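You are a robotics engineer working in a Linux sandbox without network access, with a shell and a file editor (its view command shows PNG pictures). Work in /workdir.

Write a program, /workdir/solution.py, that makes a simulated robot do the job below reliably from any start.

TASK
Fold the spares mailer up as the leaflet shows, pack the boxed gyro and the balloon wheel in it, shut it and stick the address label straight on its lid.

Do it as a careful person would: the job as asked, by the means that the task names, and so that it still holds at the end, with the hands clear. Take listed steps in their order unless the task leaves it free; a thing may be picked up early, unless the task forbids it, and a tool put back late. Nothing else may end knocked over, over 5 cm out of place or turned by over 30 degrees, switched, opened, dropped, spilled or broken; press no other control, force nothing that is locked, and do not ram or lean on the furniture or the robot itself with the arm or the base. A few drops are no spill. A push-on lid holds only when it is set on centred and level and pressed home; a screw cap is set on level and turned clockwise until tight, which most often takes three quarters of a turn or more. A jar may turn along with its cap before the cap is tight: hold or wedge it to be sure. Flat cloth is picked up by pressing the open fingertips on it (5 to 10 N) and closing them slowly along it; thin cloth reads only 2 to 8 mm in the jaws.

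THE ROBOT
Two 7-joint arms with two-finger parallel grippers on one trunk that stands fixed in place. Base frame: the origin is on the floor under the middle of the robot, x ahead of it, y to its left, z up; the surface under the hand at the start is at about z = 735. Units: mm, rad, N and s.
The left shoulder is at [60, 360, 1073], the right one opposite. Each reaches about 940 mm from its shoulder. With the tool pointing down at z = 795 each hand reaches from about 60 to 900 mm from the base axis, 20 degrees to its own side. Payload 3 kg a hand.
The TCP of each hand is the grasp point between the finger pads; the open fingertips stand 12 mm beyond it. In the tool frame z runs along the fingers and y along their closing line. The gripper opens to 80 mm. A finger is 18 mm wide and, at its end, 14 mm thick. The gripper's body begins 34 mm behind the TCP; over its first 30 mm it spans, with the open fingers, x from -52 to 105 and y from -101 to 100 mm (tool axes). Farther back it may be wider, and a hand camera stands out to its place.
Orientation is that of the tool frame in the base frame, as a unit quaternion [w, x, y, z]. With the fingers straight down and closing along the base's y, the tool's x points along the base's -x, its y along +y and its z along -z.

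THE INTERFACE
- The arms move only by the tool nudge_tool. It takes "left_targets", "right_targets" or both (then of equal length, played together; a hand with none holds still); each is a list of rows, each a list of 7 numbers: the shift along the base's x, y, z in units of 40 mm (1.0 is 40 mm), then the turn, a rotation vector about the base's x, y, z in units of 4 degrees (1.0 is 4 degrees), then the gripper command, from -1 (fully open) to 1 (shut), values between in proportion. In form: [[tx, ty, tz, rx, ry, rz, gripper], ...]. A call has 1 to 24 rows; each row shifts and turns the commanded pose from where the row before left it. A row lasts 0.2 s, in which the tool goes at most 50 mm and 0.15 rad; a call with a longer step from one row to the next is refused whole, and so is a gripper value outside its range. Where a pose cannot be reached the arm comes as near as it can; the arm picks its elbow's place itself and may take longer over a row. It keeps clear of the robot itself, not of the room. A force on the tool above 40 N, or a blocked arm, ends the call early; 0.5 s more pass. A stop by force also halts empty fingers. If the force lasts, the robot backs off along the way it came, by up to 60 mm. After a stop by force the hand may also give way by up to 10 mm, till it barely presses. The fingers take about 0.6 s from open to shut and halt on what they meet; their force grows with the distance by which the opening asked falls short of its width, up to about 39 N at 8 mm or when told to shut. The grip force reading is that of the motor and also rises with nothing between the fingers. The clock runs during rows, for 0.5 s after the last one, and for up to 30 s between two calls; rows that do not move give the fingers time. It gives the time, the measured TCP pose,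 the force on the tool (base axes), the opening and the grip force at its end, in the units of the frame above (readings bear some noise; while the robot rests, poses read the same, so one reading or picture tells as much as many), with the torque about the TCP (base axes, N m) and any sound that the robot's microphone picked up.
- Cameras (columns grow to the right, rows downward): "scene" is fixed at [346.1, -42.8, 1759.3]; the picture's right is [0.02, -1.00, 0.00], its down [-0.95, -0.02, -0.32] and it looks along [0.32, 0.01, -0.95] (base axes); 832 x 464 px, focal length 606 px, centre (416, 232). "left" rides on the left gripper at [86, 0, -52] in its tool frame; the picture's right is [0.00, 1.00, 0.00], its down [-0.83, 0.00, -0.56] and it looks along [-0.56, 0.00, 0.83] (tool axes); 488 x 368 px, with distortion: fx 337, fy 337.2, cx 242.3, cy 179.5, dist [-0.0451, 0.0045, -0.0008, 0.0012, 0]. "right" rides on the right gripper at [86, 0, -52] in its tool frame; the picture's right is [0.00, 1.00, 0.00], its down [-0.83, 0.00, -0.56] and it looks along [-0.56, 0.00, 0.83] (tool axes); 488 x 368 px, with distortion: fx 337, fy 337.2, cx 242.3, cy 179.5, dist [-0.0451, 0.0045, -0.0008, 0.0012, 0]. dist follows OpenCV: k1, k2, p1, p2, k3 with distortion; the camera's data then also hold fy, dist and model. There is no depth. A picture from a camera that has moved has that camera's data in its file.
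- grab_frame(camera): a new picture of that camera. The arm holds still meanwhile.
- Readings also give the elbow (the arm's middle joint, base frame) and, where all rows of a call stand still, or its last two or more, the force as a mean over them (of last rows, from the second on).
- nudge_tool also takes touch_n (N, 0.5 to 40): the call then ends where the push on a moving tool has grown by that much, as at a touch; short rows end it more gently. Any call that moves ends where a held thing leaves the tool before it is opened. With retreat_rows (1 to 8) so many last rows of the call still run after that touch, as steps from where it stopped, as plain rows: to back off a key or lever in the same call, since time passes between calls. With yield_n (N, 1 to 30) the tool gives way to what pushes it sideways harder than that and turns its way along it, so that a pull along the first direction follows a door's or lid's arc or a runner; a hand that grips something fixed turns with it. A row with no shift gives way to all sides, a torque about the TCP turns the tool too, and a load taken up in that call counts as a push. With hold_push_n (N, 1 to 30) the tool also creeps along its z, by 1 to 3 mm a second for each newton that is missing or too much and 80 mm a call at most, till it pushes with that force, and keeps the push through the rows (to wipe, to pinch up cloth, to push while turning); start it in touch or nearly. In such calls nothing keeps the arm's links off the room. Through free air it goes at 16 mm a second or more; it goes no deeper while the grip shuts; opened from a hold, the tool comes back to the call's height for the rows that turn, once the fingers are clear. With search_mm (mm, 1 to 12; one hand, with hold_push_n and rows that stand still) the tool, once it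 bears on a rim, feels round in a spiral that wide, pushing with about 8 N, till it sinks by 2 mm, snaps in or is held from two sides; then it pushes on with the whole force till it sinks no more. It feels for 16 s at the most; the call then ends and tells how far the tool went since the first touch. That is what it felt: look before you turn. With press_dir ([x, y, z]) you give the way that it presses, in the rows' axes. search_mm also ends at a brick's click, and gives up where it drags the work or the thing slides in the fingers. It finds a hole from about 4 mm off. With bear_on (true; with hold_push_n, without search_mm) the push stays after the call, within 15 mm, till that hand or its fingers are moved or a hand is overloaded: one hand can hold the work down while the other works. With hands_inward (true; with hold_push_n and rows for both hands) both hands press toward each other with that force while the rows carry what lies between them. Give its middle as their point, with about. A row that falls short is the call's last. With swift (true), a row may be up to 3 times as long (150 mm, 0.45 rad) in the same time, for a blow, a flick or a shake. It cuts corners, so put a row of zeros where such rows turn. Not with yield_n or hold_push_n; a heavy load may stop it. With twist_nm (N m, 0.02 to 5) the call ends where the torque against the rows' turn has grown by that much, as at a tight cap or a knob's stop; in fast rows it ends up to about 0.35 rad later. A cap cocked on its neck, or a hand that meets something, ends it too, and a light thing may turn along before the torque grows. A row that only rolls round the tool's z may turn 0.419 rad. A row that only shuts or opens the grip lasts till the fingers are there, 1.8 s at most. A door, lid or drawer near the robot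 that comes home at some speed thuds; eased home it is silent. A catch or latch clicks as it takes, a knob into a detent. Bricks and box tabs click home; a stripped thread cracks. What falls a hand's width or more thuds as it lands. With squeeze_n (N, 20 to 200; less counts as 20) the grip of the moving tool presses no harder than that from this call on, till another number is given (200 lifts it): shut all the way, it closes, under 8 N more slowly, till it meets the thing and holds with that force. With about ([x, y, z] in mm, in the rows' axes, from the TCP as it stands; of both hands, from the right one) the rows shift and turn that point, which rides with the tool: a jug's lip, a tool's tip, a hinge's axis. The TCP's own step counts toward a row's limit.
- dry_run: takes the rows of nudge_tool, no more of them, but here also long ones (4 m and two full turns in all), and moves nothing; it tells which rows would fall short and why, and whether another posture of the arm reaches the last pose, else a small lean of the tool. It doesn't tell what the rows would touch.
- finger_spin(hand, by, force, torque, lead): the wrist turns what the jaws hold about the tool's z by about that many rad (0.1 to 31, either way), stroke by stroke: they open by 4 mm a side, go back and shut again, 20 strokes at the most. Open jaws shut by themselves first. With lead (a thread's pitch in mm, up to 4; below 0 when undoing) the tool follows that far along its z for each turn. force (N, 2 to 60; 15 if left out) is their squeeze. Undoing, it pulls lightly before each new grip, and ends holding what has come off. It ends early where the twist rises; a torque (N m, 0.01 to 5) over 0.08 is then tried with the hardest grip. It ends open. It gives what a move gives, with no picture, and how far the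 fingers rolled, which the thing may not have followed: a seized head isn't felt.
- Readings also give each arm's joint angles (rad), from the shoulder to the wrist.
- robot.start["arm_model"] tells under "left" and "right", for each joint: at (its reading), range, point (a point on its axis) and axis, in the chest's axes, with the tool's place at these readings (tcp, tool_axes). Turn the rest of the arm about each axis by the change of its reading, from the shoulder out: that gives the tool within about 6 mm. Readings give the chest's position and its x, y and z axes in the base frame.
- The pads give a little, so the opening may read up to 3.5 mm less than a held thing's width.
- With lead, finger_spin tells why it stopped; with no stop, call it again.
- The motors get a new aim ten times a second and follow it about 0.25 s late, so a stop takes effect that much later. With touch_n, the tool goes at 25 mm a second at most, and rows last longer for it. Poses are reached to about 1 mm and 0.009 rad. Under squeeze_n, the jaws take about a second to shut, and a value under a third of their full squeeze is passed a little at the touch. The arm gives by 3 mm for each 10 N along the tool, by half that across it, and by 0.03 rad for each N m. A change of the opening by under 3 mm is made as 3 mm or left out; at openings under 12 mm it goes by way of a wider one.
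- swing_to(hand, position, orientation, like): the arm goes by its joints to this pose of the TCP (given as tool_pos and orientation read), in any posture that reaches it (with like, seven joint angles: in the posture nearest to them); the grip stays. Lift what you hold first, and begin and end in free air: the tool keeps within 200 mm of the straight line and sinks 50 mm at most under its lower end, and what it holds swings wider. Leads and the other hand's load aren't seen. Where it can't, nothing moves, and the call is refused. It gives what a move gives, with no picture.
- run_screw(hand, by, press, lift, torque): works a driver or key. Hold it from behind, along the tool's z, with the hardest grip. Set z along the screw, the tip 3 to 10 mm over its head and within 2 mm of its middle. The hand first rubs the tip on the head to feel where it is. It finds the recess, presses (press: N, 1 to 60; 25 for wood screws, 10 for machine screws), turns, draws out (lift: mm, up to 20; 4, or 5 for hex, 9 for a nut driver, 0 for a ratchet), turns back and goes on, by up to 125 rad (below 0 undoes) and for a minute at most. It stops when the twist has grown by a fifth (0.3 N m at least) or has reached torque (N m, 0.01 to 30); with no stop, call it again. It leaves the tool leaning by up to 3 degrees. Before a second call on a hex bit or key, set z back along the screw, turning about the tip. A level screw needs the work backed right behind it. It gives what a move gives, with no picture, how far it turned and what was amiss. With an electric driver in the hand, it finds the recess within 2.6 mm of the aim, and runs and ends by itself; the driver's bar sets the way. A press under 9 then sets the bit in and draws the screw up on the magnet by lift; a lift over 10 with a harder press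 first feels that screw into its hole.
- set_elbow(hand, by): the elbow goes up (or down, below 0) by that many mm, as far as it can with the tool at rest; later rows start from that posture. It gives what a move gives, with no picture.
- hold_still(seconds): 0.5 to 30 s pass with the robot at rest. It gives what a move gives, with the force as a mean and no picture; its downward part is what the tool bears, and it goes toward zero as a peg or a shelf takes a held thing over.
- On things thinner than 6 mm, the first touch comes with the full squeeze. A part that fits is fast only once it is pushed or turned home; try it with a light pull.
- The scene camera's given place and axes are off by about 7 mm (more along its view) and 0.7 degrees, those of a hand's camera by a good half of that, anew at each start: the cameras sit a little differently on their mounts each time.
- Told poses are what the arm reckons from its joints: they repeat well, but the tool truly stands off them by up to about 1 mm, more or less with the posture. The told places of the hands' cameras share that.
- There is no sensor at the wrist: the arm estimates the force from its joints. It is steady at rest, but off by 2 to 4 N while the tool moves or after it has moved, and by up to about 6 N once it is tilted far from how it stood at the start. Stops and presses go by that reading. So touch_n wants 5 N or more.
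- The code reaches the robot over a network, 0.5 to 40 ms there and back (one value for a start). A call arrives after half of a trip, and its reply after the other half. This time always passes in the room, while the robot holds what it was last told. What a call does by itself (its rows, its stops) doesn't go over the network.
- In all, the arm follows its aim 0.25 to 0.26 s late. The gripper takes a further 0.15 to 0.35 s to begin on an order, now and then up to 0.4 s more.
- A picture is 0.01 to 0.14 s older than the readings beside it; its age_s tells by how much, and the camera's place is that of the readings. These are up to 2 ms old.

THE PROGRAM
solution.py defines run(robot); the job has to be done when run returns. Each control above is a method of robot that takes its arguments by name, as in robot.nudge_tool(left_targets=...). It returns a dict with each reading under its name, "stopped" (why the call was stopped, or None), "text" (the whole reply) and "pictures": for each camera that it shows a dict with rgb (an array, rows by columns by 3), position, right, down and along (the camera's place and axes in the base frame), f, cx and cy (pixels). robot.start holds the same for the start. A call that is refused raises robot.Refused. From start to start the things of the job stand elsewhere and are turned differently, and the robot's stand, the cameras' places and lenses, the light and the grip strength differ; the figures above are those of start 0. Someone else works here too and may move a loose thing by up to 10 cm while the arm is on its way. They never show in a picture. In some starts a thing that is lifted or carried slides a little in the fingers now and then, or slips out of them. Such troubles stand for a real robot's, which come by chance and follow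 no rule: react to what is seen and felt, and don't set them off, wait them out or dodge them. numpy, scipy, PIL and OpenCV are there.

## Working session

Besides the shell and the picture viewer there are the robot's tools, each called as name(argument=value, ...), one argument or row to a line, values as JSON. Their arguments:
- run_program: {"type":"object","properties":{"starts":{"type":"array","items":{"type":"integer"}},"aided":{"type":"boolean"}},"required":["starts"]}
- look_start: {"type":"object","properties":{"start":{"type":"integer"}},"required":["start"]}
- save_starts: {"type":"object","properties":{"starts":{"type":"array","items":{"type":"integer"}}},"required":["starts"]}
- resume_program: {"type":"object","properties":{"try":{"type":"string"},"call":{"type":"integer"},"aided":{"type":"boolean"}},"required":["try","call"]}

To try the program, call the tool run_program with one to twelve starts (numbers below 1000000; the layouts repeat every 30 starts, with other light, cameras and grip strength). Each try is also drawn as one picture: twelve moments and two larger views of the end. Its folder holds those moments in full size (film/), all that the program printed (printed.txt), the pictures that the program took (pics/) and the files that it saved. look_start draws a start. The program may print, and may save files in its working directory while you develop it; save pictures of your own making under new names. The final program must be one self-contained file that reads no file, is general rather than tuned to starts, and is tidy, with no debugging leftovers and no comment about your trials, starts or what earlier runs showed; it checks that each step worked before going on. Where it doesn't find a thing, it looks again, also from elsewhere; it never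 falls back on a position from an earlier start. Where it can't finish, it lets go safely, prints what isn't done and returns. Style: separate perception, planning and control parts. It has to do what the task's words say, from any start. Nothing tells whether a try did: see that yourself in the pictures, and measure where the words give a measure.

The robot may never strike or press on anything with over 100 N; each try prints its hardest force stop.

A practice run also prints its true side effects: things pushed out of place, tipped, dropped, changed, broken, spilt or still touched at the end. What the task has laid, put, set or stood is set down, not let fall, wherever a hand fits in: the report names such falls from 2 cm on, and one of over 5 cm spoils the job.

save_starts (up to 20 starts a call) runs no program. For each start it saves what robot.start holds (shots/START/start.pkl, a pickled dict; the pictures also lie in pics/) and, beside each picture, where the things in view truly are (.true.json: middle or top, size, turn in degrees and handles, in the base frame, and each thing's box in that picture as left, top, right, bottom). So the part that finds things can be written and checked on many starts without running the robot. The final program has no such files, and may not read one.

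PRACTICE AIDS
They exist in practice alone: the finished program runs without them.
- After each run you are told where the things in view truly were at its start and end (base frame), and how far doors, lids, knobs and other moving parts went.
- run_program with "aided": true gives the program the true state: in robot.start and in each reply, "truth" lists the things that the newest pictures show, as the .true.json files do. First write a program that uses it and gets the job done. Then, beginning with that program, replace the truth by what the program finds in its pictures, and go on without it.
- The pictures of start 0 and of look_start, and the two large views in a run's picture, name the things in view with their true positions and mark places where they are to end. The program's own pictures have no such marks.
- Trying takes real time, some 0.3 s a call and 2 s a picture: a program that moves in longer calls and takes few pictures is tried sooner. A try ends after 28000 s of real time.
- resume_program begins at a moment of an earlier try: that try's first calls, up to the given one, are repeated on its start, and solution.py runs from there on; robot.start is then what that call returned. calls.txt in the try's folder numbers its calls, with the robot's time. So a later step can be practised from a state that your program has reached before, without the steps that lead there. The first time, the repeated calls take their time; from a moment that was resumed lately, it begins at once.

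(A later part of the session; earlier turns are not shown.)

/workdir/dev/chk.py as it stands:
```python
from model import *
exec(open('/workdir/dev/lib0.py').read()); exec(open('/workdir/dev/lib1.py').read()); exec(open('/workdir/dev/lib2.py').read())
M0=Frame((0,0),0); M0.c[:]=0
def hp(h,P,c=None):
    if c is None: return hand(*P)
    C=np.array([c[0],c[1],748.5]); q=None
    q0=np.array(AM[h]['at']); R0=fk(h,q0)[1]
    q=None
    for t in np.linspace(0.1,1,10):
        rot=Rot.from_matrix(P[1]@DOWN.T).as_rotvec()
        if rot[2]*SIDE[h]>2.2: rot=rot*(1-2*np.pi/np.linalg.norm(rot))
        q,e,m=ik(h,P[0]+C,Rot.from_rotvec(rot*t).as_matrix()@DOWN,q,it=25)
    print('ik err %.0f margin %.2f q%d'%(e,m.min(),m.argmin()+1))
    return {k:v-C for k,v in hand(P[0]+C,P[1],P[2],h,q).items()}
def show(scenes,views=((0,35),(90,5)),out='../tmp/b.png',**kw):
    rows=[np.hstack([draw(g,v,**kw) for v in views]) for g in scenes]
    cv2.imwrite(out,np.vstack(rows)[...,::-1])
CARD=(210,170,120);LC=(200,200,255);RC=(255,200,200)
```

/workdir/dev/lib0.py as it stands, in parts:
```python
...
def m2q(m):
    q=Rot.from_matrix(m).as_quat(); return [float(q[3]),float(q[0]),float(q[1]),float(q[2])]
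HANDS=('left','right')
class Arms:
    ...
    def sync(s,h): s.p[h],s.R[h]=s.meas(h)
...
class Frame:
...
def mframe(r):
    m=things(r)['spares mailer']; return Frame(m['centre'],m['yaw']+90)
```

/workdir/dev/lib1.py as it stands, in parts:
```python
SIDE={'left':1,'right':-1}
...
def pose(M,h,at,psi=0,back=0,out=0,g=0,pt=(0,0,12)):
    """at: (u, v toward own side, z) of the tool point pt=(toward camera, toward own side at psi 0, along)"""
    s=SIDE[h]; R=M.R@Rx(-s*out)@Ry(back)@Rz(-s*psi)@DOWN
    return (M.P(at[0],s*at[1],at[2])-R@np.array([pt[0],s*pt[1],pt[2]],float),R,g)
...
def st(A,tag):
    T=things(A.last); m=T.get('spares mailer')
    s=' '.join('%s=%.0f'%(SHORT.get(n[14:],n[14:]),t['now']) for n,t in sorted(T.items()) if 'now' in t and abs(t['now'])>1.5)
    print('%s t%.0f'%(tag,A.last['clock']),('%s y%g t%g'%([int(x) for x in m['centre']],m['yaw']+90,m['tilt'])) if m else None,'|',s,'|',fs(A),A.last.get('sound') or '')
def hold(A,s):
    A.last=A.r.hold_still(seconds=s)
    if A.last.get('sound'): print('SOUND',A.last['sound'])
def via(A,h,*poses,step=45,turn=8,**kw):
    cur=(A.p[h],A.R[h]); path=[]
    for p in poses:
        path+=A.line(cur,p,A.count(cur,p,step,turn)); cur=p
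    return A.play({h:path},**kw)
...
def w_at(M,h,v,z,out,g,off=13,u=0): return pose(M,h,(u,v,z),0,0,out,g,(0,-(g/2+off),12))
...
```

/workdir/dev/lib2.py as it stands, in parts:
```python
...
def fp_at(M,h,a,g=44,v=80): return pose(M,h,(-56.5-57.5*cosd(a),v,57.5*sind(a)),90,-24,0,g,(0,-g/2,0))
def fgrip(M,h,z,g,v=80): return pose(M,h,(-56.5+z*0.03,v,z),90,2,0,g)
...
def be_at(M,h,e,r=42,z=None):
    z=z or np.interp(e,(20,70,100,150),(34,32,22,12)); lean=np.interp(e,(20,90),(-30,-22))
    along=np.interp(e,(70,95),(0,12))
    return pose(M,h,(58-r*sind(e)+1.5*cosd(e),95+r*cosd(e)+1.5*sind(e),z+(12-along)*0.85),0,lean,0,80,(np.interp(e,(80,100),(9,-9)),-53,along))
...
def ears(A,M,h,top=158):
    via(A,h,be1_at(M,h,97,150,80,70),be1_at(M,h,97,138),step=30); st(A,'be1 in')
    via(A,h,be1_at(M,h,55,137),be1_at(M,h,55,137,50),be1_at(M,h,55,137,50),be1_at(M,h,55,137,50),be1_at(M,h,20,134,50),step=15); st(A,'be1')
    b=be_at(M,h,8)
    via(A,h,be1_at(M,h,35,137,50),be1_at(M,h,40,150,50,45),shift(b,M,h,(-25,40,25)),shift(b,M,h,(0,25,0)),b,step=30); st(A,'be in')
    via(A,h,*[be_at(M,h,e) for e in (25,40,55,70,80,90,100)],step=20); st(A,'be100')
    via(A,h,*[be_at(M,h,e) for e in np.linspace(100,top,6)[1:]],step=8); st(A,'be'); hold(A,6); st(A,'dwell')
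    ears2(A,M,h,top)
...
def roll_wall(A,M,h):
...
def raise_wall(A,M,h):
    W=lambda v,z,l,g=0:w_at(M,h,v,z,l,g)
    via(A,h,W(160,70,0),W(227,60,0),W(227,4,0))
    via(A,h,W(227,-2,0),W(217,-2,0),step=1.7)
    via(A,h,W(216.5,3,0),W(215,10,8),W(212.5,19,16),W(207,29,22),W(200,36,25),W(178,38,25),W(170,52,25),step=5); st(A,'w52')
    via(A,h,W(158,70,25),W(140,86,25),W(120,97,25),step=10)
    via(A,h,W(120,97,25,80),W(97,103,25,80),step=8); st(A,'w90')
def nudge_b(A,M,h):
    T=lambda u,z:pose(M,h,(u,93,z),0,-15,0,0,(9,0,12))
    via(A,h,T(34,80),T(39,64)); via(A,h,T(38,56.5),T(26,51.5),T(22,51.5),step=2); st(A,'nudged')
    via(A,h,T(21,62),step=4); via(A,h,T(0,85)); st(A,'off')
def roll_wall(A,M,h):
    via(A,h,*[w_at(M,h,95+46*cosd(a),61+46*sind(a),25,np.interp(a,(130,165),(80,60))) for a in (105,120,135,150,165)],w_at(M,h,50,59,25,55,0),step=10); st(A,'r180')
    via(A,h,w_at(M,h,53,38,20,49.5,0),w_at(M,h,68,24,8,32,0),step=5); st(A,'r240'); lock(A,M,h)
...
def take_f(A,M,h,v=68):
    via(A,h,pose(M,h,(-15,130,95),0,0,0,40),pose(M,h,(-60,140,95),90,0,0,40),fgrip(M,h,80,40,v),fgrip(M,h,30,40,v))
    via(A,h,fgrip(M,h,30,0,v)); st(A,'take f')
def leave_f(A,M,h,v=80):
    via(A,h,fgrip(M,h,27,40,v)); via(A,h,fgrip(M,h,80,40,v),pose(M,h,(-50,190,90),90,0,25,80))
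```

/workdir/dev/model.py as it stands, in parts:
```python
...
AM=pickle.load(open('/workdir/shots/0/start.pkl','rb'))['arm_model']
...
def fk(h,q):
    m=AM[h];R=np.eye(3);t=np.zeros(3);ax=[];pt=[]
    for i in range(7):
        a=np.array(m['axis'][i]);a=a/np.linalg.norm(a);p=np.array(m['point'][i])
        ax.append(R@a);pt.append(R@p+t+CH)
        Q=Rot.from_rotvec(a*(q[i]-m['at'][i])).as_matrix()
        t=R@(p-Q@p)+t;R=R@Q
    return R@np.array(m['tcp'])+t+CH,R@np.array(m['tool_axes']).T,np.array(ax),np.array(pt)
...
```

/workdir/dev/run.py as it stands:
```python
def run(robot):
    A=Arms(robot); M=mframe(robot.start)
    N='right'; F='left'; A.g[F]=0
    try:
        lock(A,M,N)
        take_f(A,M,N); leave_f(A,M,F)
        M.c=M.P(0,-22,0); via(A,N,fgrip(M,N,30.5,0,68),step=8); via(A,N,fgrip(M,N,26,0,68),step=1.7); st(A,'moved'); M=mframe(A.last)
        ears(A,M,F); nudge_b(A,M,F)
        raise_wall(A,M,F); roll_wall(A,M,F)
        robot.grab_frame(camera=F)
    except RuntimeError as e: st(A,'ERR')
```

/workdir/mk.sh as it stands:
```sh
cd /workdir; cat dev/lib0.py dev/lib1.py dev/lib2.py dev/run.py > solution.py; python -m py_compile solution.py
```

View /workdir/start0/pics/000_scene.png

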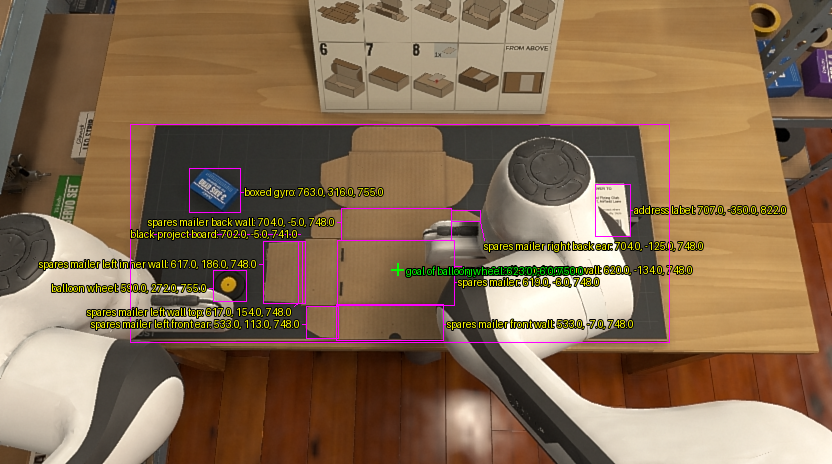

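```bash
cd /workdir && ls runs/043_start0 runs/043_start0/* | head -60; cat runs/043_start0/calls.txt | tail -15; cat runs/043_start0/printed.txt; cat runs/044_start0/printed.txt; cat shots/0/pics/*scene*.true.json | head -c 6000
```

```text
runs/043_start0/calls.txt
runs/043_start0/film.png
runs/043_start0/printed.txt
runs/043_start0/solution.py

runs/043_start0:
calls.txt
film
film.png
pics
printed.txt
solution.py

runs/043_start0/film:
00_167s.png
01_167s.png
02_176s.png
03_176s.png
04_176s.png
05_185s.png
06_185s.png
07_196s.png
08_196s.png
09_196s.png
10_202s.png
11_202s.png

runs/043_start0/pics:
135_right.json
135_right.png
87 183.0 s nudge_tool
88 183.9 s nudge_tool
89 185.4 s hold_still
90 187.6 s nudge_tool
91 188.7 s nudge_tool
92 190.1 s nudge_tool
93 191.8 s nudge_tool
94 193.0 s nudge_tool
95 193.9 s nudge_tool
96 194.8 s nudge_tool
97 195.8 s nudge_tool
98 196.7 s nudge_tool
99 200.2 s hold_still
100 201.8 s nudge_tool
101 201.9 s grab_frame
z14 t192 [593, 0, 749] y-4 t0 | B=88 F=89 RFe=90 Ri=102 Ro=90 Rt=77 | l F[1, 1, 2] e[0, 0, 0] r F[-1, 0, 1] e[0, 0, 1] 
z10 t193 [593, 1, 748] y-4 t0 | B=88 F=89 RFe=90 Ri=98 Ro=90 Rt=81 | l F[2, -1, 1] e[0, 0, 0] r F[-3, -1, 8] e[0, 1, 4] 
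z7 t194 [593, 0, 748] y-4 t0 | B=88 F=89 RFe=90 Ri=95 Ro=90 Rt=86 | l F[2, -1, 1] e[0, 0, 0] r F[-6, -2, 14] e[1, 2, 6] 
z4 t195 [593, 1, 748] y-4 t0 | B=88 F=89 RFe=90 Ri=91 Ro=90 Rt=89 | l F[3, -1, 1] e[0, 0, 0] r F[-8, -3, 20] e[1, 2, 9] 
z2 t196 [593, 1, 748] y-4 t0 | B=88 F=89 RFe=90 Ri=91 Ro=90 Rt=90 | l F[3, -1, 1] e[0, 0, 0] r F[-10, -4, 24] e[1, 2, 11] 
z0 t197 [593, 1, 748] y-4 t0 | B=88 F=89 RFe=90 Ri=90 Ro=90 Rt=90 | l F[3, -1, 1] e[0, 0, 0] r F[-8, -2, 28] e[1, 2, 13] 
held t200 [593, 1, 748] y-4 t0 | B=88 F=89 LBe=-33 RFe=90 Ri=90 Ro=90 Rt=90 | l F[3, -1, 1] e[0, 0, 0] r F[-7, -2, 28] e[1, 2, 13] 
05, 0.036, 0.999, 0.001]
right_wrist_force: [-7.4, -1.6, 27.7]
right_mean force: [-7.87, -1.84, 27.79]
right_moment: [0.04, -0.05, 0.14]
right_gripper_width: 29.9
right_finger_force: 0.0
right_joint angles: [1.031, 0.728, -0.541, 2.0, 0.661, 0.583, 0.108]
right_elbow: [231.9, -156.0, 1261.9]
chest position: [-0.6, -0.2, 1073.0]
chest axes: [[1.0, 0.0, 0.0006], [0.0, 1.0, 0.0], [-0.0006, 0.0, 1.0]]
up t202 [593, 1, 749] y-4 t0 | B=88 F=89 lid=-23 RFe=90 Ri=90 Ro=90 Rt=89 | l F[0, 0, 2] e[0, 0, 0] r F[-1, -2, 0] e[0, 0, 0] 
pinch 9.0 t174 [594, 1, 749] y-4 t0 | B=88 F=89 LBe=-33 RFe=90 Ri=110 Ro=90 Rt=70 | l F[2, -2, 1] e[0, 0, 0] r F[-1, -1, 10] e[1, 0, 3] 
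STOPPED stopped in row 9 (right hand): the force on the tool passed its limit 
stop left p [542.4  82.4 791.3] err [ 0.6 -0.1 -0.1] aerr 0.6 F [0.0, 0.2, 0.9] w 2.5 q [0.045, 0.571, 0.44, 2.161, -0.522, 0.499, -0.747]
stop right p [587.7 -94.1 783.5] err [ 1.3  0.2 19. ] aerr 0.4 F [-1.3, -0.7, 2.7] w 9.0 q [1.044, 0.707, -0.56, 2.007, 0.651, 0.606, 0.103]
ERR t176 [595, 1, 749] y-4 t0 | B=88 F=89 RFe=90 Ri=107 Ro=90 Rt=73 | l F[0, 0, 1] e[1, 0, 0] r F[-1, -1, 3] e[1, 0, 19] 
{"time_s": 0.0, "things": [{"name": "spares mailer", "centre": [619.0, -6.0, 748.0], "size": [196.0, 113.0, 3.0], "yaw": -90.0, "tilt": 0, "foot_top_z": [747.0, 750.0], "box": [337, 240, 454, 305]}, {"name": "boxed gyro", "centre": [763.0, 316.0, 755.0], "size": [75.0, 45.0, 17.0], "yaw": 56.0, "tilt": 0, "foot_top_z": [747.0, 764.0], "box": [189, 168, 240, 212]}, {"name": "spares mailer inside", "top": [623.0, -6.0, 750.0], "size": [152.0, 86.0], "yaw": -90.0}, {"name": "balloon wheel", "centre": [590.0, 272.0, 755.0], "size": [52.0, 52.0, 17.0], "yaw": -167.0, "tilt": 0, "foot_top_z": [747.0, 764.0], "box": [213, 270, 246, 301]}, {"name": "address label", "centre": [707.0, -350.0, 822.0], "size": [66.0, 90.0, 0.0], "yaw": -90.0, "tilt": 0, "foot_top_z": [821.0, 823.0], "box": [595, 184, 630, 236]}, {"name": "spares mailer right front ear", "centre": [535.0, -126.0, 748.0], "handles": [[539.0, -146.0, 748.0]], "moves": "turns", "axis": [-1.0, -0.01, 0.0], "pivot": [533.0, -102.0, 748.0], "now": -0.0, "shut_open": [90.0, 0.0]}, {"name": "spares mailer right wall top", "centre": [620.0, -166.0, 748.0], "moves": "turns", "axis": [-1.0, -0.01, 0.0], "pivot": [620.0, -162.0, 748.0], "now": -0.0, "shut_open": [90.0, 0.0]}, {"name": "spares mailer right outer wall", "centre": [620.0, -134.0, 748.0], "moves":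 "turns", "axis": [-1.0, -0.01, 0.0], "pivot": [619.0, -104.0, 748.0], "now": 0.0, "shut_open": [90.0, 0.0], "box": [454, 266, 462, 273]}, {"name": "spares mailer right inner wall", "centre": [620.0, -198.0, 748.0], "handles": [[620.0, -218.0, 748.0]], "moves": "turns", "axis": [-1.0, -0.01, 0.0], "pivot": [620.0, -169.0, 748.0], "now": -0.0, "shut_open": [90.0, 0.0]}, {"name": "spares mailer right back ear", "centre": [704.0, -125.0, 748.0], "handles": [[700.0, -145.0, 748.0]], "moves": "turns", "axis": [-1.0, -0.01, 0.0], "pivot": [706.0, -100.0, 748.0], "now": 0.0, "shut_open": [90.0, 0.0], "box": [451, 210, 480, 221]}, {"name": "spares mailer front wall", "centre": [533.0, -7.0, 748.0], "moves": "turns", "axis": [-0.01, 1.0, 0.0], "pivot": [562.0, -6.0, 748.0], "now": 0.0, "shut_open": [90.0, 0.0], "box": [336, 304, 443, 340]}, {"name": "spares mailer back wall", "centre": [704.0, -5.0, 748.0], "moves": "turns", "axis": [0.01, -1.0, 0.0], "pivot": [675.0, -6.0, 748.0], "now": -0.0, "shut_open": [90.0, 0.0], "box": [341, 208, 451, 240]}, {"name": "spares mailer left inner wall", "centre": [617.0, 186.0, 748.0], "handles": [[617.0, 206.0, 748.0]], "moves": "turns", "axis": [1.0, 0.01, 0.0], "pivot": [617.0, 157.0, 748.0], "now": -0.0, "shut_open": [90.0, 0.0], "box": [263, 241, 302, 303]}, {"name": "black project board", "centre": [702.0, -5.0, 741.0], "size": [900.0, 400.0, 12.0], "yaw": -90.0, "tilt": 0, "foot_top_z": [735.0, 747.0], "box": [130, 124, 669, 342]}, {"name": "spares mailer left front ear", "centre": [533.0, 113.0, 748.0], "handles": [[537.0, 133.0, 748.0]], "moves": "turns", "axis": [1.0, 0.01, 0.0], "pivot": [532.0, 88.0, 748.0], "now": -0.0, "shut_open": [90.0, 0.0], "box": [306, 306, 338, 338]}, {"name": "spares mailer left wall top", "centre": [617.0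, 154.0, 748.0], "moves": "turns", "axis": [1.0, 0.01, 0.0], "pivot": [617.0, 150.0, 748.0], "now": -0.0, "shut_open": [90.0, 0.0], "box": [298, 241, 305, 303]}]}
```

```bash
cd /workdir && cat >> dev/lib2.py <<'EOF'
def lock(A,M,h):
    W=lambda z,g,v=94.5:pose(M,h,(0,v,z),0,0,0,g)
    via(A,h,W(22,22,90),step=2); via(A,h,W(22,0,93),W(22,0)); hold(A,1.0); st(A,'pinch %.1f'%A.last[h+'_gripper_width'])
    via(A,h,W(13,0),step=1.7); st(A,'press')
    via(A,h,W(13,30)); st(A,'open')
    via(A,h,W(1,30),step=1.7); st(A,'home')
    via(A,h,W(25,30),W(70,60)); st(A,'up')
EOF
sh mk.sh
```

```text
(no output)
```

resume_program(
  try="runs/041_start0",
  call=77,
  aided=true,
)

```text
start 0: the program ran to its end; ended at 204 s after 18 calls; force stops 0; side effects: pc box front is still touched; pc box left back ear is still touched; picture: runs/045_start0/film.png
truly, at the start (base frame, mm): spares mailer middle [619.0, -6.0, 748.0], turned -90.0 degrees; boxed gyro middle [763.0, 316.0, 755.0], turned 56.0 degrees; spares mailer inside top [623.0, -6.0, 750.0], turned -90.0 degrees; balloon wheel middle [590.0, 272.0, 755.0], turned -167.0 degrees; address label middle [707.0, -350.0, 822.0], turned -90.0 degrees; spares mailer right front ear middle [535.0, -126.0, 748.0], turned to -0.0 degrees (shut 90.0, open 0.0); spares mailer right wall top middle [620.0, -166.0, 748.0], turned to -0.0 degrees (shut 90.0, open 0.0); spares mailer right outer wall middle [620.0, -134.0, 748.0], turned to 0.0 degrees (shut 90.0, open 0.0); spares mailer right inner wall middle [620.0, -198.0, 748.0], turned to -0.0 degrees (shut 90.0, open 0.0); spares mailer right back ear middle [704.0, -125.0, 748.0], turned to 0.0 degrees (shut 90.0, open 0.0); spares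 mailer front wall middle [533.0, -7.0, 748.0], turned to 0.0 degrees (shut 90.0, open 0.0); spares mailer back wall middle [704.0, -5.0, 748.0], turned to -0.0 degrees (shut 90.0, open 0.0); spares mailer left inner wall middle [617.0, 186.0, 748.0], turned to -0.0 degrees (shut 90.0, open 0.0); black project board middle [702.0, -5.0, 741.0], turned -90.0 degrees; spares mailer left front ear middle [533.0, 113.0, 748.0], turned to -0.0 degrees (shut 90.0, open 0.0); spares mailer left wall top middle [617.0, 154.0, 748.0], turned to -0.0 degrees (shut 90.0, open 0.0)
truly, at the end (base frame, mm): spares mailer middle [594.0, -22.0, 749.0], turned -94.0 degrees; boxed gyro middle [763.0, 316.0, 755.0], turned 56.0 degrees; spares mailer inside top [598.0, -22.0, 750.0], turned -94.0 degrees; balloon wheel middle [590.0, 272.0, 755.0], turned -167.0 degrees; address label middle [707.0, -350.0, 822.0], turned -90.0 degrees; spares mailer left outer wall middle [603.0, 105.0, 749.0], turned to 0.1 degrees (shut 90.0, open 0.0); spares mailer left wall top middle [606.0, 137.0, 749.0], turned to -0.0 degrees (shut 90.0, open 0.0); spares mailer left back ear middle [633.0, 63.0, 776.0], turned to 106.1 degrees (shut 90.0, open 0.0); spares mailer left inner wall middle [608.0, 169.0, 749.0], turned to 0.0 degrees (shut 90.0, open 0.0); spares mailer left front ear middle [547.0, 102.0, 776.0], turned to 0.1 degrees (shut 90.0, open 0.0); spares mailer right wall top middle [587.0, -117.0, 807.0], turned to 89.5 degrees (shut 90.0, open 0.0); spares mailer right outer wall middle [587.0, -120.0, 778.0], turned to 89.5 degrees (shut 90.0, open 0.0); spares mailer front wall middle [538.0, -18.0, 777.0], turned to 90.7 degrees (shut 90.0, open 0.0); spares mailer left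 lid wing middle [679.0, 80.0, 858.0], turned to 0.0 degrees (shut 90.0, open 0.0); spares mailer back wall middle [650.0, -26.0, 778.0], turned to 90.4 degrees (shut 90.0, open 0.0); spares mailer right lid wing middle [663.0, -136.0, 858.0], turned to 1.2 degrees (shut 90.0, open 0.0)
truly, parts that move: spares mailer right front ear turns from 90 (shut) to 0 (open) degrees: -0 at the start, -0 to 91.4 on the way, 89.5 at the end; spares mailer right wall top turns from 90 (shut) to 0 (open) degrees: -0 at the start, -0 to 98.6 on the way, 89.5 at the end; spares mailer right outer wall turns from 90 (shut) to 0 (open) degrees: 0 at the start, 0 to 90.4 on the way, 89.5 at the end; spares mailer right inner wall turns from 90 (shut) to 0 (open) degrees: -0 at the start, -0 to 108.9 on the way, 89.8 at the end; spares mailer right back ear turns from 90 (shut) to 0 (open) degrees: 0 at the start, 0 to 0 on the way, 0 at the end; spares mailer front wall turns from 90 (shut) to 0 (open) degrees: 0 at the start, 0 to 91 on the way, 90.7 at the end; spares mailer back wall turns from 90 (shut) to 0 (open) degrees: -0 at the start, -0 to 90.4 on the way, 90.4 at the end; spares mailer left inner wall turns from 90 (shut) to 0 (open) degrees: -0 at the start, -0 to -0 on the way, 0 at the end
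pinch 9.0 t174 [594, 1, 749] y-4 t0 | B=87 F=88 RFe=90 Ri=109 Ro=90 Rt=71 | l F[1, -1, 0] e[0, 0, 0] r F[0, -2, 6] e[1, 0, 2] 
press t175 [594, 1, 749] y-4 t0 | B=87 F=88 RFe=90 Ri=109 Ro=90 Rt=71 | l F[2, -1, 0] e[0, 0, 0] r F[-8, -5, 27] e[1, 0, 12] 
open t177 [593, 0, 749] y-4 t0 | B=87 F=88 RFe=90 Ri=104 Ro=90 Rt=75 | l F[0, 0, 2] e[0, 0, 0] r F[-1, -1, -1] e[2, 0, 12] 
home t179 [593, 0, 749] y-4 t0 | B=88 F=89 RFe=90 Ri=90 Ro=90 Rt=90 | l F[2, -2, 0] e[0, 0, 0] r F[-8, 0, 28] e[1, 2, 12] 
up t180 [593, 0, 749] y-4 t0 | B=88 F=89 lid=-23 RFe=90 Ri=90 Ro=90 Rt=90 | l F[0, 0, 0] e[0, 0, 0] r F[0, -1, 1] e[0, 0, 0] 
take f t186 [593, 1, 749] y-3 t0 | B=88 F=90 LBe=-33 RFe=90 Ri=90 Ro=90 Rt=90 | l F[3, 0, 0] e[0, 0, 0] r F[-3, 0, 2] e[0, 0, -1] 
moved t191 [593, -22, 748] y-4 t0 | B=88 F=91 RFe=90 Ri=90 Ro=90 Rt=90 | l F[2, 0, 0] e[0, 0, 0] r F[-4, -1, 11] e[1, 0, 3] 
be1 in t193 [593, -22, 748] y-4 t0 | F=91 LBe=-32 RFe=90 Ri=90 Ro=90 Rt=90 | l F[1, 0, 1] e[0, 0, 0] r F[-3, 1, 10] e[1, 0, 3] 
be1 t195 [592, -21, 748] y-3 t0 | F=91 LBe=52 RFe=90 Ri=90 Ro=90 Rt=90 | l F[2, 0, 0] e[0, 0, 1] r F[-1, 0, 8] e[1, 0, 3] 
be in t200 [593, -21, 749] y-4 t0 | B=89 F=91 LBe=19 RFe=90 Ri=90 Ro=90 Rt=90 | l F[1, 0, 3] e[0, 0, 0] r F[0, 0, 9] e[1, 0, 3] 
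be100 t203 [594, -21, 748] y-4 t0 | F=91 LBe=105 RFe=90 Ri=90 Ro=90 Rt=90 | l F[-2, 1, 2] e[1, -1, 1] r F[-2, -1, 10] e[2, 0, 3] 
STOPPED stopped in row 2 (left hand): the arm was blocked (arm near the other 
stop left p [607.4 117.  779.3] err [-21.2  31.6  11. ] aerr 0.5 F [0.2, -0.2, 2.5] w 79.6 q [0.78, 0.653, -0.272, 2.204, 0.391, -0.044, 0.129]
stop right p [533.1 -86.2 790. ] err [ 1.5 -0.3  3.5] aerr 0.5 F [0.0, -0.1, 0.9] w 2.2 q [0.883, 0.534, -0.332, 2.182, 0.38, 0.504, -1.244]
ERR t204 [594, -22, 749] y-4 t0 | F=91 LBe=106 RFe=90 Ri=90 Ro=90 Rt=90 | l F[0, 0, 2] e[-21, 32, 11] r F[0, 0, 1] e[2, 0, 4]
```

View /workdir/runs/045_start0/film.png

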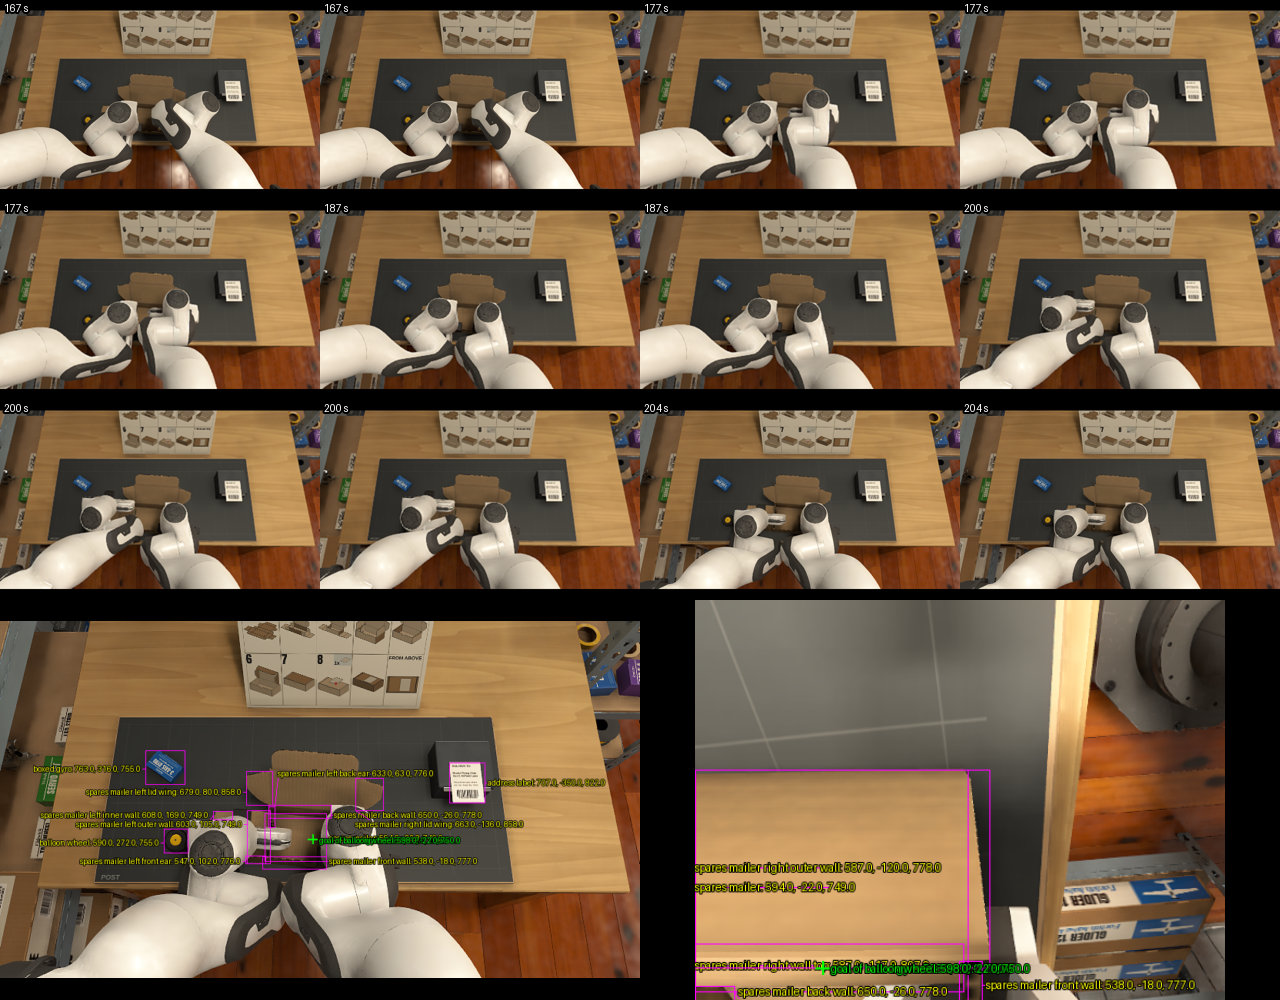

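```bash
cd /workdir && tail -22 runs/045_start0/calls.txt; grep -rh "arm near" runs/*/printed.txt | sort | uniq -c | head
```

```text
74 161.8 s nudge_tool
75 164.1 s nudge_tool
76 167.0 s nudge_tool
77 169.3 s nudge_tool
78 170.4 s nudge_tool
79 172.1 s nudge_tool
80 173.6 s hold_still
81 175.3 s nudge_tool
82 176.8 s nudge_tool
83 178.9 s nudge_tool
84 180.3 s nudge_tool
85 184.4 s nudge_tool
86 185.6 s nudge_tool
87 186.8 s nudge_tool
88 188.7 s nudge_tool
89 189.8 s nudge_tool
90 190.9 s nudge_tool
91 192.9 s nudge_tool
92 195.2 s nudge_tool
93 200.1 s nudge_tool
94 203.3 s nudge_tool
95 204.2 s nudge_tool
      1 STOPPED stopped in row 2 (left hand): the arm was blocked (arm near the other 
```

```bash
cd /workdir/dev && cat > t2.py <<'EOF'
from chk import *
np.set_printoptions(precision=2,suppress=True)
print(np.array(AM['left']['range']).T); print(np.array(AM['left']['point'])); print(np.array(AM['left']['axis'])); print(AM['left']['at'])
def swivel(h,q):
    _,_,ax,pt=fk(h,q); S=pt[1];E=pt[3];W=pt[5]; d=(W-S)/np.linalg.norm(W-S)
    up=np.array([0,0,1.]);up-=d*(up@d);up/=np.linalg.norm(up); o=np.cross(up,d)*SIDE[h]
    return math.degrees(math.atan2((E-S)@o,(E-S)@up)),E
def ik_sw(h,p,R,sw,q=None):
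    q=np.array(AM[h]['at'] if q is None else q,float)
    for k in range(80):
        P,Q,ax,pt=fk(h,q); s0=swivel(h,q)[0]
        e=np.r_[(p-P)/300,Rot.from_matrix(R@Q.T).as_rotvec(),math.radians(sw-s0)]
        if np.abs(e).max()<1e-4: break
        J=np.r_[np.cross(ax,P-pt).T/300,ax.T,[[math.radians(swivel(h,q+np.eye(7)[i]*1e-4)[0]-s0)/1e-4 for i in range(7)]]]
        d=J.T@np.linalg.solve(J@J.T+1e-4*np.eye(7),e); q=q+d*min(1,0.3/np.abs(d).max())
    return q,np.abs(e).max()
if __name__=='__main__':
    print(swivel('left',[0.78, 0.653, -0.272, 2.204, 0.391, -0.044, 0.129]),swivel('right',[0.883, 0.534, -0.332, 2.182, 0.38, 0.504, -1.244]))
    for c in ((594,-22),(540,-140),(540,90)):
        M=Frame(c,0); h='left'
        for name,P in (('be40',be_at(M,h,40)),('be150',be_at(M,h,150)),('fgrip',fgrip(M,h,30,0)),('fp',fp_at(M,h,0)),('w227',w_at(M,h,227,4,0,0)),('w50',w_at(M,h,50,59,25,55,0))):
            for sw in (-25,0,25,45):
                q,e=ik_sw(h,P[0],P[1],sw); lo,hi=np.array(AM[h]['range']).T; m=np.minimum(q-lo,hi-q)
                print(c,name,sw,q,'e%.3f'%e,'m %.2f q%d'%(m.min(),m.argmin()+1),swivel(h,q)[1].round())
EOF
python t2.py
```

```text
[[-2.86 -1.73 -2.86  0.1  -2.86 -0.58 -3.65]
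 [ 2.86  1.73  2.86  3.04  2.86  3.12  2.08]]
[[ 60.  360.    0. ]
 [ 60.  360.    0. ]
 [-35.8 369.1 301. ]
 [ 40.8 351.4 325.9]
 [393.4 280.8 168.1]
 [393.4 280.8 168.1]
 [480.  264.5  61.2]]
[[ 0.    0.   -1.  ]
 [ 0.09  1.    0.  ]
 [ 0.3  -0.03 -0.95]
 [ 0.21  0.98  0.04]
 [-0.8   0.15  0.59]
 [ 0.19  0.98  0.  ]
 [-0.   -0.    1.  ]]
[0.0946, -0.30962, 0.12566, 2.5035, 0.04555, 0.94475, 0.18989]
(-9.819714305806183, array([ 256.92,  196.29, 1275.67])) (-9.671573257106228, array([ 225.47, -200.89, 1305.37]))
(594, -22) be40 -25 [-2.03 -0.8   2.53  2.05  1.47  0.1  -0.7 ] e0.000 m 0.33 q3 [ 222.  134. 1244.]
(594, -22) be40 0 [ 0.23  0.61  0.    2.05 -1.48  0.11  1.68] e0.000 m 0.40 q7 [ 302.  304. 1286.]
(594, -22) be40 25 [ 2.76 -0.74 -2.48  2.06 -1.73  0.45  1.66] e0.000 m 0.10 q1 [ 321.  409. 1262.]
(594, -22) be40 45 [ 2.48 -0.98 -2.15  2.08 -1.87  0.72  1.58] e0.000 m 0.39 q1 [ 328.  483. 1213.]
(594, -22) be150 -25 [-1.98 -0.85  2.57  2.02  1.06  0.16 -0.22] e0.000 m 0.29 q3 [ 214.  119. 1230.]
(594, -22) be150 0 [ 0.37  0.68  0.    2.03 -1.06  0.16  1.4 ] e0.000 m 0.68 q7 [ 304.  264. 1267.]
(594, -22) be150 25 [ 2.96 -0.81 -2.53  1.98 -1.52  0.49  1.58] e0.000 m -0.09 q1 [ 339.  364. 1242.]
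(594, -22) be150 45 [ 2.68 -1.03 -2.2   1.98 -1.73  0.76  1.56] e0.000 m 0.19 q1 [ 354.  433. 1195.]
(594, -22) fgrip -25 [-1.86 -0.71  2.44  2.07  0.77  0.68 -1.53] e0.000 m 0.42 q3 [ 184.  133. 1272.]
(594, -22) fgrip 0 [ 0.56  0.54  0.    2.12  0.04  0.51 -1.04] e0.000 m 0.92 q4 [ 257.  236. 1302.]
(594, -22) fgrip 25 [ 2.98 -0.71 -2.44  2.08 -0.73  0.66 -0.54] e0.000 m -0.12 q1 [ 319.  349. 1272.]
(594, -22) fgrip 45 [ 2.7  -0.96 -2.12  2.03 -1.1   0.89 -0.34] e0.000 m 0.17 q1 [ 347.  419. 1218.]
(594, -22) fp -25 [-1.68 -0.81  2.56  2.21  1.47  0.04 -1.96] e0.000 m 0.30 q3 [ 136.   91. 1242.]
(594, -22) fp 0 [ 0.52  0.57  0.    2.2  -1.6   0.2   0.51] e0.000 m 0.78 q6 [ 269.  241. 1293.]
(594, -22) fp 25 [ 3.   -0.71 -2.47  2.22 -1.78  0.56  0.44] e0.000 m -0.14 q1 [ 320.  344. 1270.]
(594, -22) fp 45 [ 2.7  -0.96 -2.15  2.25 -1.91  0.84  0.34] e0.000 m 0.17 q1 [ 347.  420. 1217.]
(594, -22) w227 -25 [-2.16 -0.74  2.48  2.11  0.85  0.58 -0.31] e0.000 m 0.38 q3 [ 248.  172. 1263.]
(594, -22) w227 0 [ 0.26  0.57  0.    2.17 -0.    0.4   0.26] e0.000 m 0.86 q4 [ 292.  298. 1294.]
(594, -22) w227 25 [ 2.68 -0.74 -2.48  2.11 -0.86  0.58  0.83] e0.000 m 0.18 q1 [ 316.  430. 1263.]
(594, -22) w227 45 [ 2.39 -0.99 -2.16  2.07 -1.21  0.83  1.  ] e0.000 m 0.47 q1 [ 318.  506. 1209.]
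(594, -22) w50 -25 [-2.03 -0.72  2.46  1.98  1.34  0.81 -0.49] e0.000 m 0.41 q3 [ 221.  153. 1267.]
(594, -22) w50 0 [ 0.49  0.58  0.    2.03  0.9   0.5  -0.31] e0.000 m 1.01 q4 [ 273.  247. 1293.]
(594, -22) w50 25 [ 2.92 -0.73 -2.47  2.09 -0.04  0.31  0.32] e0.000 m -0.05 q1 [ 323.  367. 1266.]
(594, -22) w50 45 [ 2.6  -1.   -2.18  2.03 -0.82  0.46  0.85] e0.000 m 0.27 q1 [ 345.  454. 1203.]
(540, -140) be40 -25 [-1.82 -0.79  2.54  2.12  0.96  0.04 -0.01] e0.000 m 0.33 q3 [ 172.  107. 1246.]
(540, -140) be40 0 [ 0.49  0.59  0.    2.06 -1.34  0.23  1.78] e0.000 m 0.30 q7 [ 277.  245. 1289.]
(540, -140) be40 25 [ 3.02 -0.73 -2.47  2.05 -1.65  0.57  1.82] e0.000 m -0.15 q1 [ 324.  342. 1265.]
(540, -140) be40 45 [ 2.73 -0.97 -2.14  2.06 -1.83  0.84  1.76] e0.000 m 0.13 q1 [ 350.  410. 1215.]
(540, -140) be150 -25 [-1.82 -0.85  2.57  2.    0.63  0.18  0.36] e0.000 m 0.29 q3 [ 172.   96. 1229.]
(540, -140) be150 0 [ 0.62  0.7   0.    1.96 -0.95  0.27  1.52] e0.000 m 0.56 q7 [ 277.  205. 1261.]
(540, -140) be150 25 [ 3.22 -0.83 -2.54  1.91 -1.43  0.59  1.71] e0.000 m -0.36 q1 [ 334.  292. 1236.]
(540, -140) be150 45 [ 2.95 -1.04 -2.21  1.91 -1.67  0.85  1.72] e0.000 m -0.09 q1 [ 365.  352. 1191.]
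(540, -140) fgrip -25 [-1.72 -0.75  2.48  1.96  0.74  0.72 -1.27] e0.000 m 0.38 q3 [ 148.  106. 1259.]
(540, -140) fgrip 0 [ 0.78  0.6   0.    2.    0.05  0.56 -0.83] e0.000 m 1.04 q4 [ 236.  187. 1287.]
(540, -140) fgrip 25 [ 3.26 -0.75 -2.48  1.96 -0.68  0.69 -0.37] e0.000 m -0.40 q1 [ 316.  278. 1259.]
(540, -140) fgrip 45 [ 2.99 -0.99 -2.15  1.92 -1.06  0.91 -0.17] e0.000 m -0.12 q1 [ 357.  337. 1207.]
(540, -140) fp -25 [-1.56 -0.79  2.55  2.22  0.48  0.05 -0.87] e0.000 m 0.32 q3 [ 103.   87. 1246.]
(540, -140) fp 0 [ 0.79  0.62  0.    2.12 -1.26  0.31  0.42] e0.000 m 0.89 q6 [ 236.  181. 1282.]
(540, -140) fp 25 [ 3.33 -0.76 -2.5   2.1  -1.59  0.66  0.49] e0.000 m -0.47 q1 [ 311.  262. 1257.]
(540, -140) fp 45 [ 3.04 -0.99 -2.17  2.11 -1.78  0.94  0.46] e0.000 m -0.17 q1 [ 355.  323. 1208.]
(540, -140) w227 -25 [-1.91 -0.73  2.47  2.14  0.87  0.57 -0.09] e0.000 m 0.39 q3 [ 195.  133. 1265.]
(540, -140) w227 0 [ 0.5   0.56  0.    2.2  -0.    0.38  0.5 ] e0.000 m 0.84 q4 [ 269.  247. 1297.]
(540, -140) w227 25 [ 2.91 -0.73 -2.47  2.14 -0.87  0.57  1.08] e0.000 m -0.04 q1 [ 324.  371. 1265.]
(540, -140) w227 45 [ 2.62 -0.98 -2.16  2.1  -1.22  0.83  1.25] e0.000 m 0.25 q1 [ 344.  445. 1211.]
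(540, -140) w50 -25 [-1.84 -0.76  2.48  1.93  1.38  0.72 -0.31] e0.000 m 0.38 q3 [ 178.  119. 1258.]
(540, -140) w50 0 [ 0.72  0.62  0.    1.98  0.93  0.41 -0.12] e0.000 m 0.98 q6 [ 248.  196. 1283.]
(540, -140) w50 25 [ 3.16 -0.76 -2.5   2.05 -0.18  0.24  0.64] e0.000 m -0.30 q1 [ 325.  305. 1256.]
(540, -140) w50 45 [ 2.85 -1.03 -2.2   1.97 -0.96  0.42  1.16] e0.000 m 0.02 q1 [ 362.  382. 1194.]
(540, 90) be40 -25 [-2.06 -0.69  2.44  2.24  2.03  0.18 -1.41] e0.000 m 0.43 q3 [ 224.  164. 1277.]
(540, 90) be40 0 [ 0.04  0.5   0.    2.17 -2.2   0.02  2.24] e0.000 m -0.16 q7 [ 285.  351. 1310.]
(540, 90) be40 25 [ 2.41 -0.65 -2.39  2.28 -2.    0.37  1.74] e0.000 m 0.33 q7 [ 276.  477. 1288.]
(540, 90) be40 45 [ 2.1  -0.91 -2.08  2.33 -2.03  0.65  1.56] e0.000 m 0.52 q7 [ 262.  560. 1234.]
(540, 90) be150 -25 [-1.97 -0.75  2.51  2.22  1.73  0.16 -0.96] e0.000 m 0.36 q3 [ 208.  136. 1259.]
(540, 90) be150 0 [ 0.16  0.56  0.    2.21 -1.7   0.06  1.85] e0.000 m 0.23 q7 [ 294.  322. 1297.]
(540, 90) be150 25 [ 2.63 -0.7  -2.45  2.25 -1.81  0.42  1.7 ] e0.000 m 0.24 q1 [ 305.  438. 1274.]
(540, 90) be150 45 [ 2.32 -0.95 -2.14  2.28 -1.91  0.7   1.59] e0.000 m 0.48 q7 [ 303.  520. 1221.]
(540, 90) fgrip -25 [-1.75 -0.59  2.29  2.4   0.94  0.57 -1.81] e0.000 m 0.57 q3 [ 161.  155. 1306.]
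(540, 90) fgrip 0 [ 0.42  0.36  0.    2.47  0.04  0.34 -1.19] e0.000 m 0.56 q4 [ 231.  283. 1340.]
(540, 90) fgrip 25 [ 2.58 -0.59 -2.29  2.4  -0.9   0.55 -0.53] e0.000 m 0.28 q1 [ 280.  424. 1306.]
(540, 90) fgrip 45 [ 2.31 -0.88 -2.02  2.36 -1.24  0.82 -0.35] e0.000 m 0.55 q1 [ 294.  508. 1246.]
(540, 90) fp -25 [-1.69 -0.7   2.47  2.37  2.35  0.1  -2.95] e0.000 m 0.39 q3 [ 140.  114. 1272.]
(540, 90) fp 0 [ 0.37  0.44  0.    2.42 -2.22  0.19  1.  ] e0.000 m 0.62 q4 [ 256.  284. 1323.]
(540, 90) fp 25 [ 2.65 -0.61 -2.35  2.51 -2.09  0.53  0.58] e0.000 m 0.21 q1 [ 289.  417. 1299.]
(540, 90) fp 45 [ 2.32 -0.89 -2.09  2.55 -2.12  0.81  0.38] e0.000 m 0.49 q4 [ 297.  509. 1241.]
(540, 90) w227 -25 [-2.21 -0.66  2.4   2.34  1.01  0.51 -0.64] e0.000 m 0.46 q3 [ 248.  199. 1286.]
(540, 90) w227 0 [ 0.06  0.45  0.    2.42 -0.    0.26  0.06] e0.000 m 0.61 q4 [ 273.  347. 1321.]
(540, 90) w227 25 [ 2.33 -0.66 -2.4   2.34 -1.01  0.51  0.77] e0.000 m 0.46 q3 [ 267.  496. 1286.]
(540, 90) w227 45 [ 2.03 -0.93 -2.11  2.3  -1.33  0.79  0.91] e0.000 m 0.73 q4 [ 248.  577. 1228.]
(540, 90) w50 -25 [-1.98 -0.6   2.3   2.28  1.4   0.84 -0.75] e0.000 m 0.56 q3 [ 205.  179. 1303.]
(540, 90) w50 0 [ 0.35  0.4   0.    2.32  1.03  0.48 -0.59] e0.000 m 0.72 q4 [ 248.  292. 1331.]
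(540, 90) w50 25 [ 2.56 -0.6  -2.32  2.4   0.02  0.24  0.11] e0.000 m 0.30 q1 [ 281.  433. 1302.]
(540, 90) w50 45 [ 2.23 -0.93 -2.11  2.33 -0.9   0.42  0.76] e0.000 m 0.63 q1 [ 286.  537. 1229.]
```

```bash
cd /workdir && cat >> dev/lib2.py <<'EOF'
def elbow_out(A,h,psi=0):
    A.last=A.r.swing_to(hand=h,position=[float(x) for x in A.p[h]],orientation=m2q(A.R[h]),like=[-0.25,0.8,0.8,2.1,-0.95,0.65,0.85-math.radians(psi)])
    A.sync(h); print('elbow',h,A.last[h+'_elbow'],A.last[h+'_joint angles'],A.last['clock'],A.last['stopped'])
def el(A): print('   elbows',[(A.last[h+'_elbow'],A.last[h+'_joint angles']) for h in HANDS])
EOF
cat > dev/run.py <<'EOF'
def run(robot):
    A=Arms(robot); M=mframe(robot.start)
    N='right'; F='left'; A.g[F]=0
    try:
        via(A,N,pose(M,N,(-10,170,170),0,0,0,40)); elbow_out(A,N)
        take_f(A,M,N); el(A); leave_f(A,M,F); via(A,F,pose(M,F,(-20,200,150),90,0,0,80)); elbow_out(A,F,90)
        M.c=M.P(0,-22,0); via(A,N,fgrip(M,N,30.5,0,68),step=8); via(A,N,fgrip(M,N,26,0,68),step=1.7); st(A,'moved'); M=mframe(A.last)
        ears(A,M,F); el(A); nudge_b(A,M,F)
        raise_wall(A,M,F); el(A); roll_wall(A,M,F); el(A)
        robot.grab_frame(camera=F)
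    except RuntimeError as e: st(A,'ERR')
EOF
sh mk.sh
```

```text
(no output)
```

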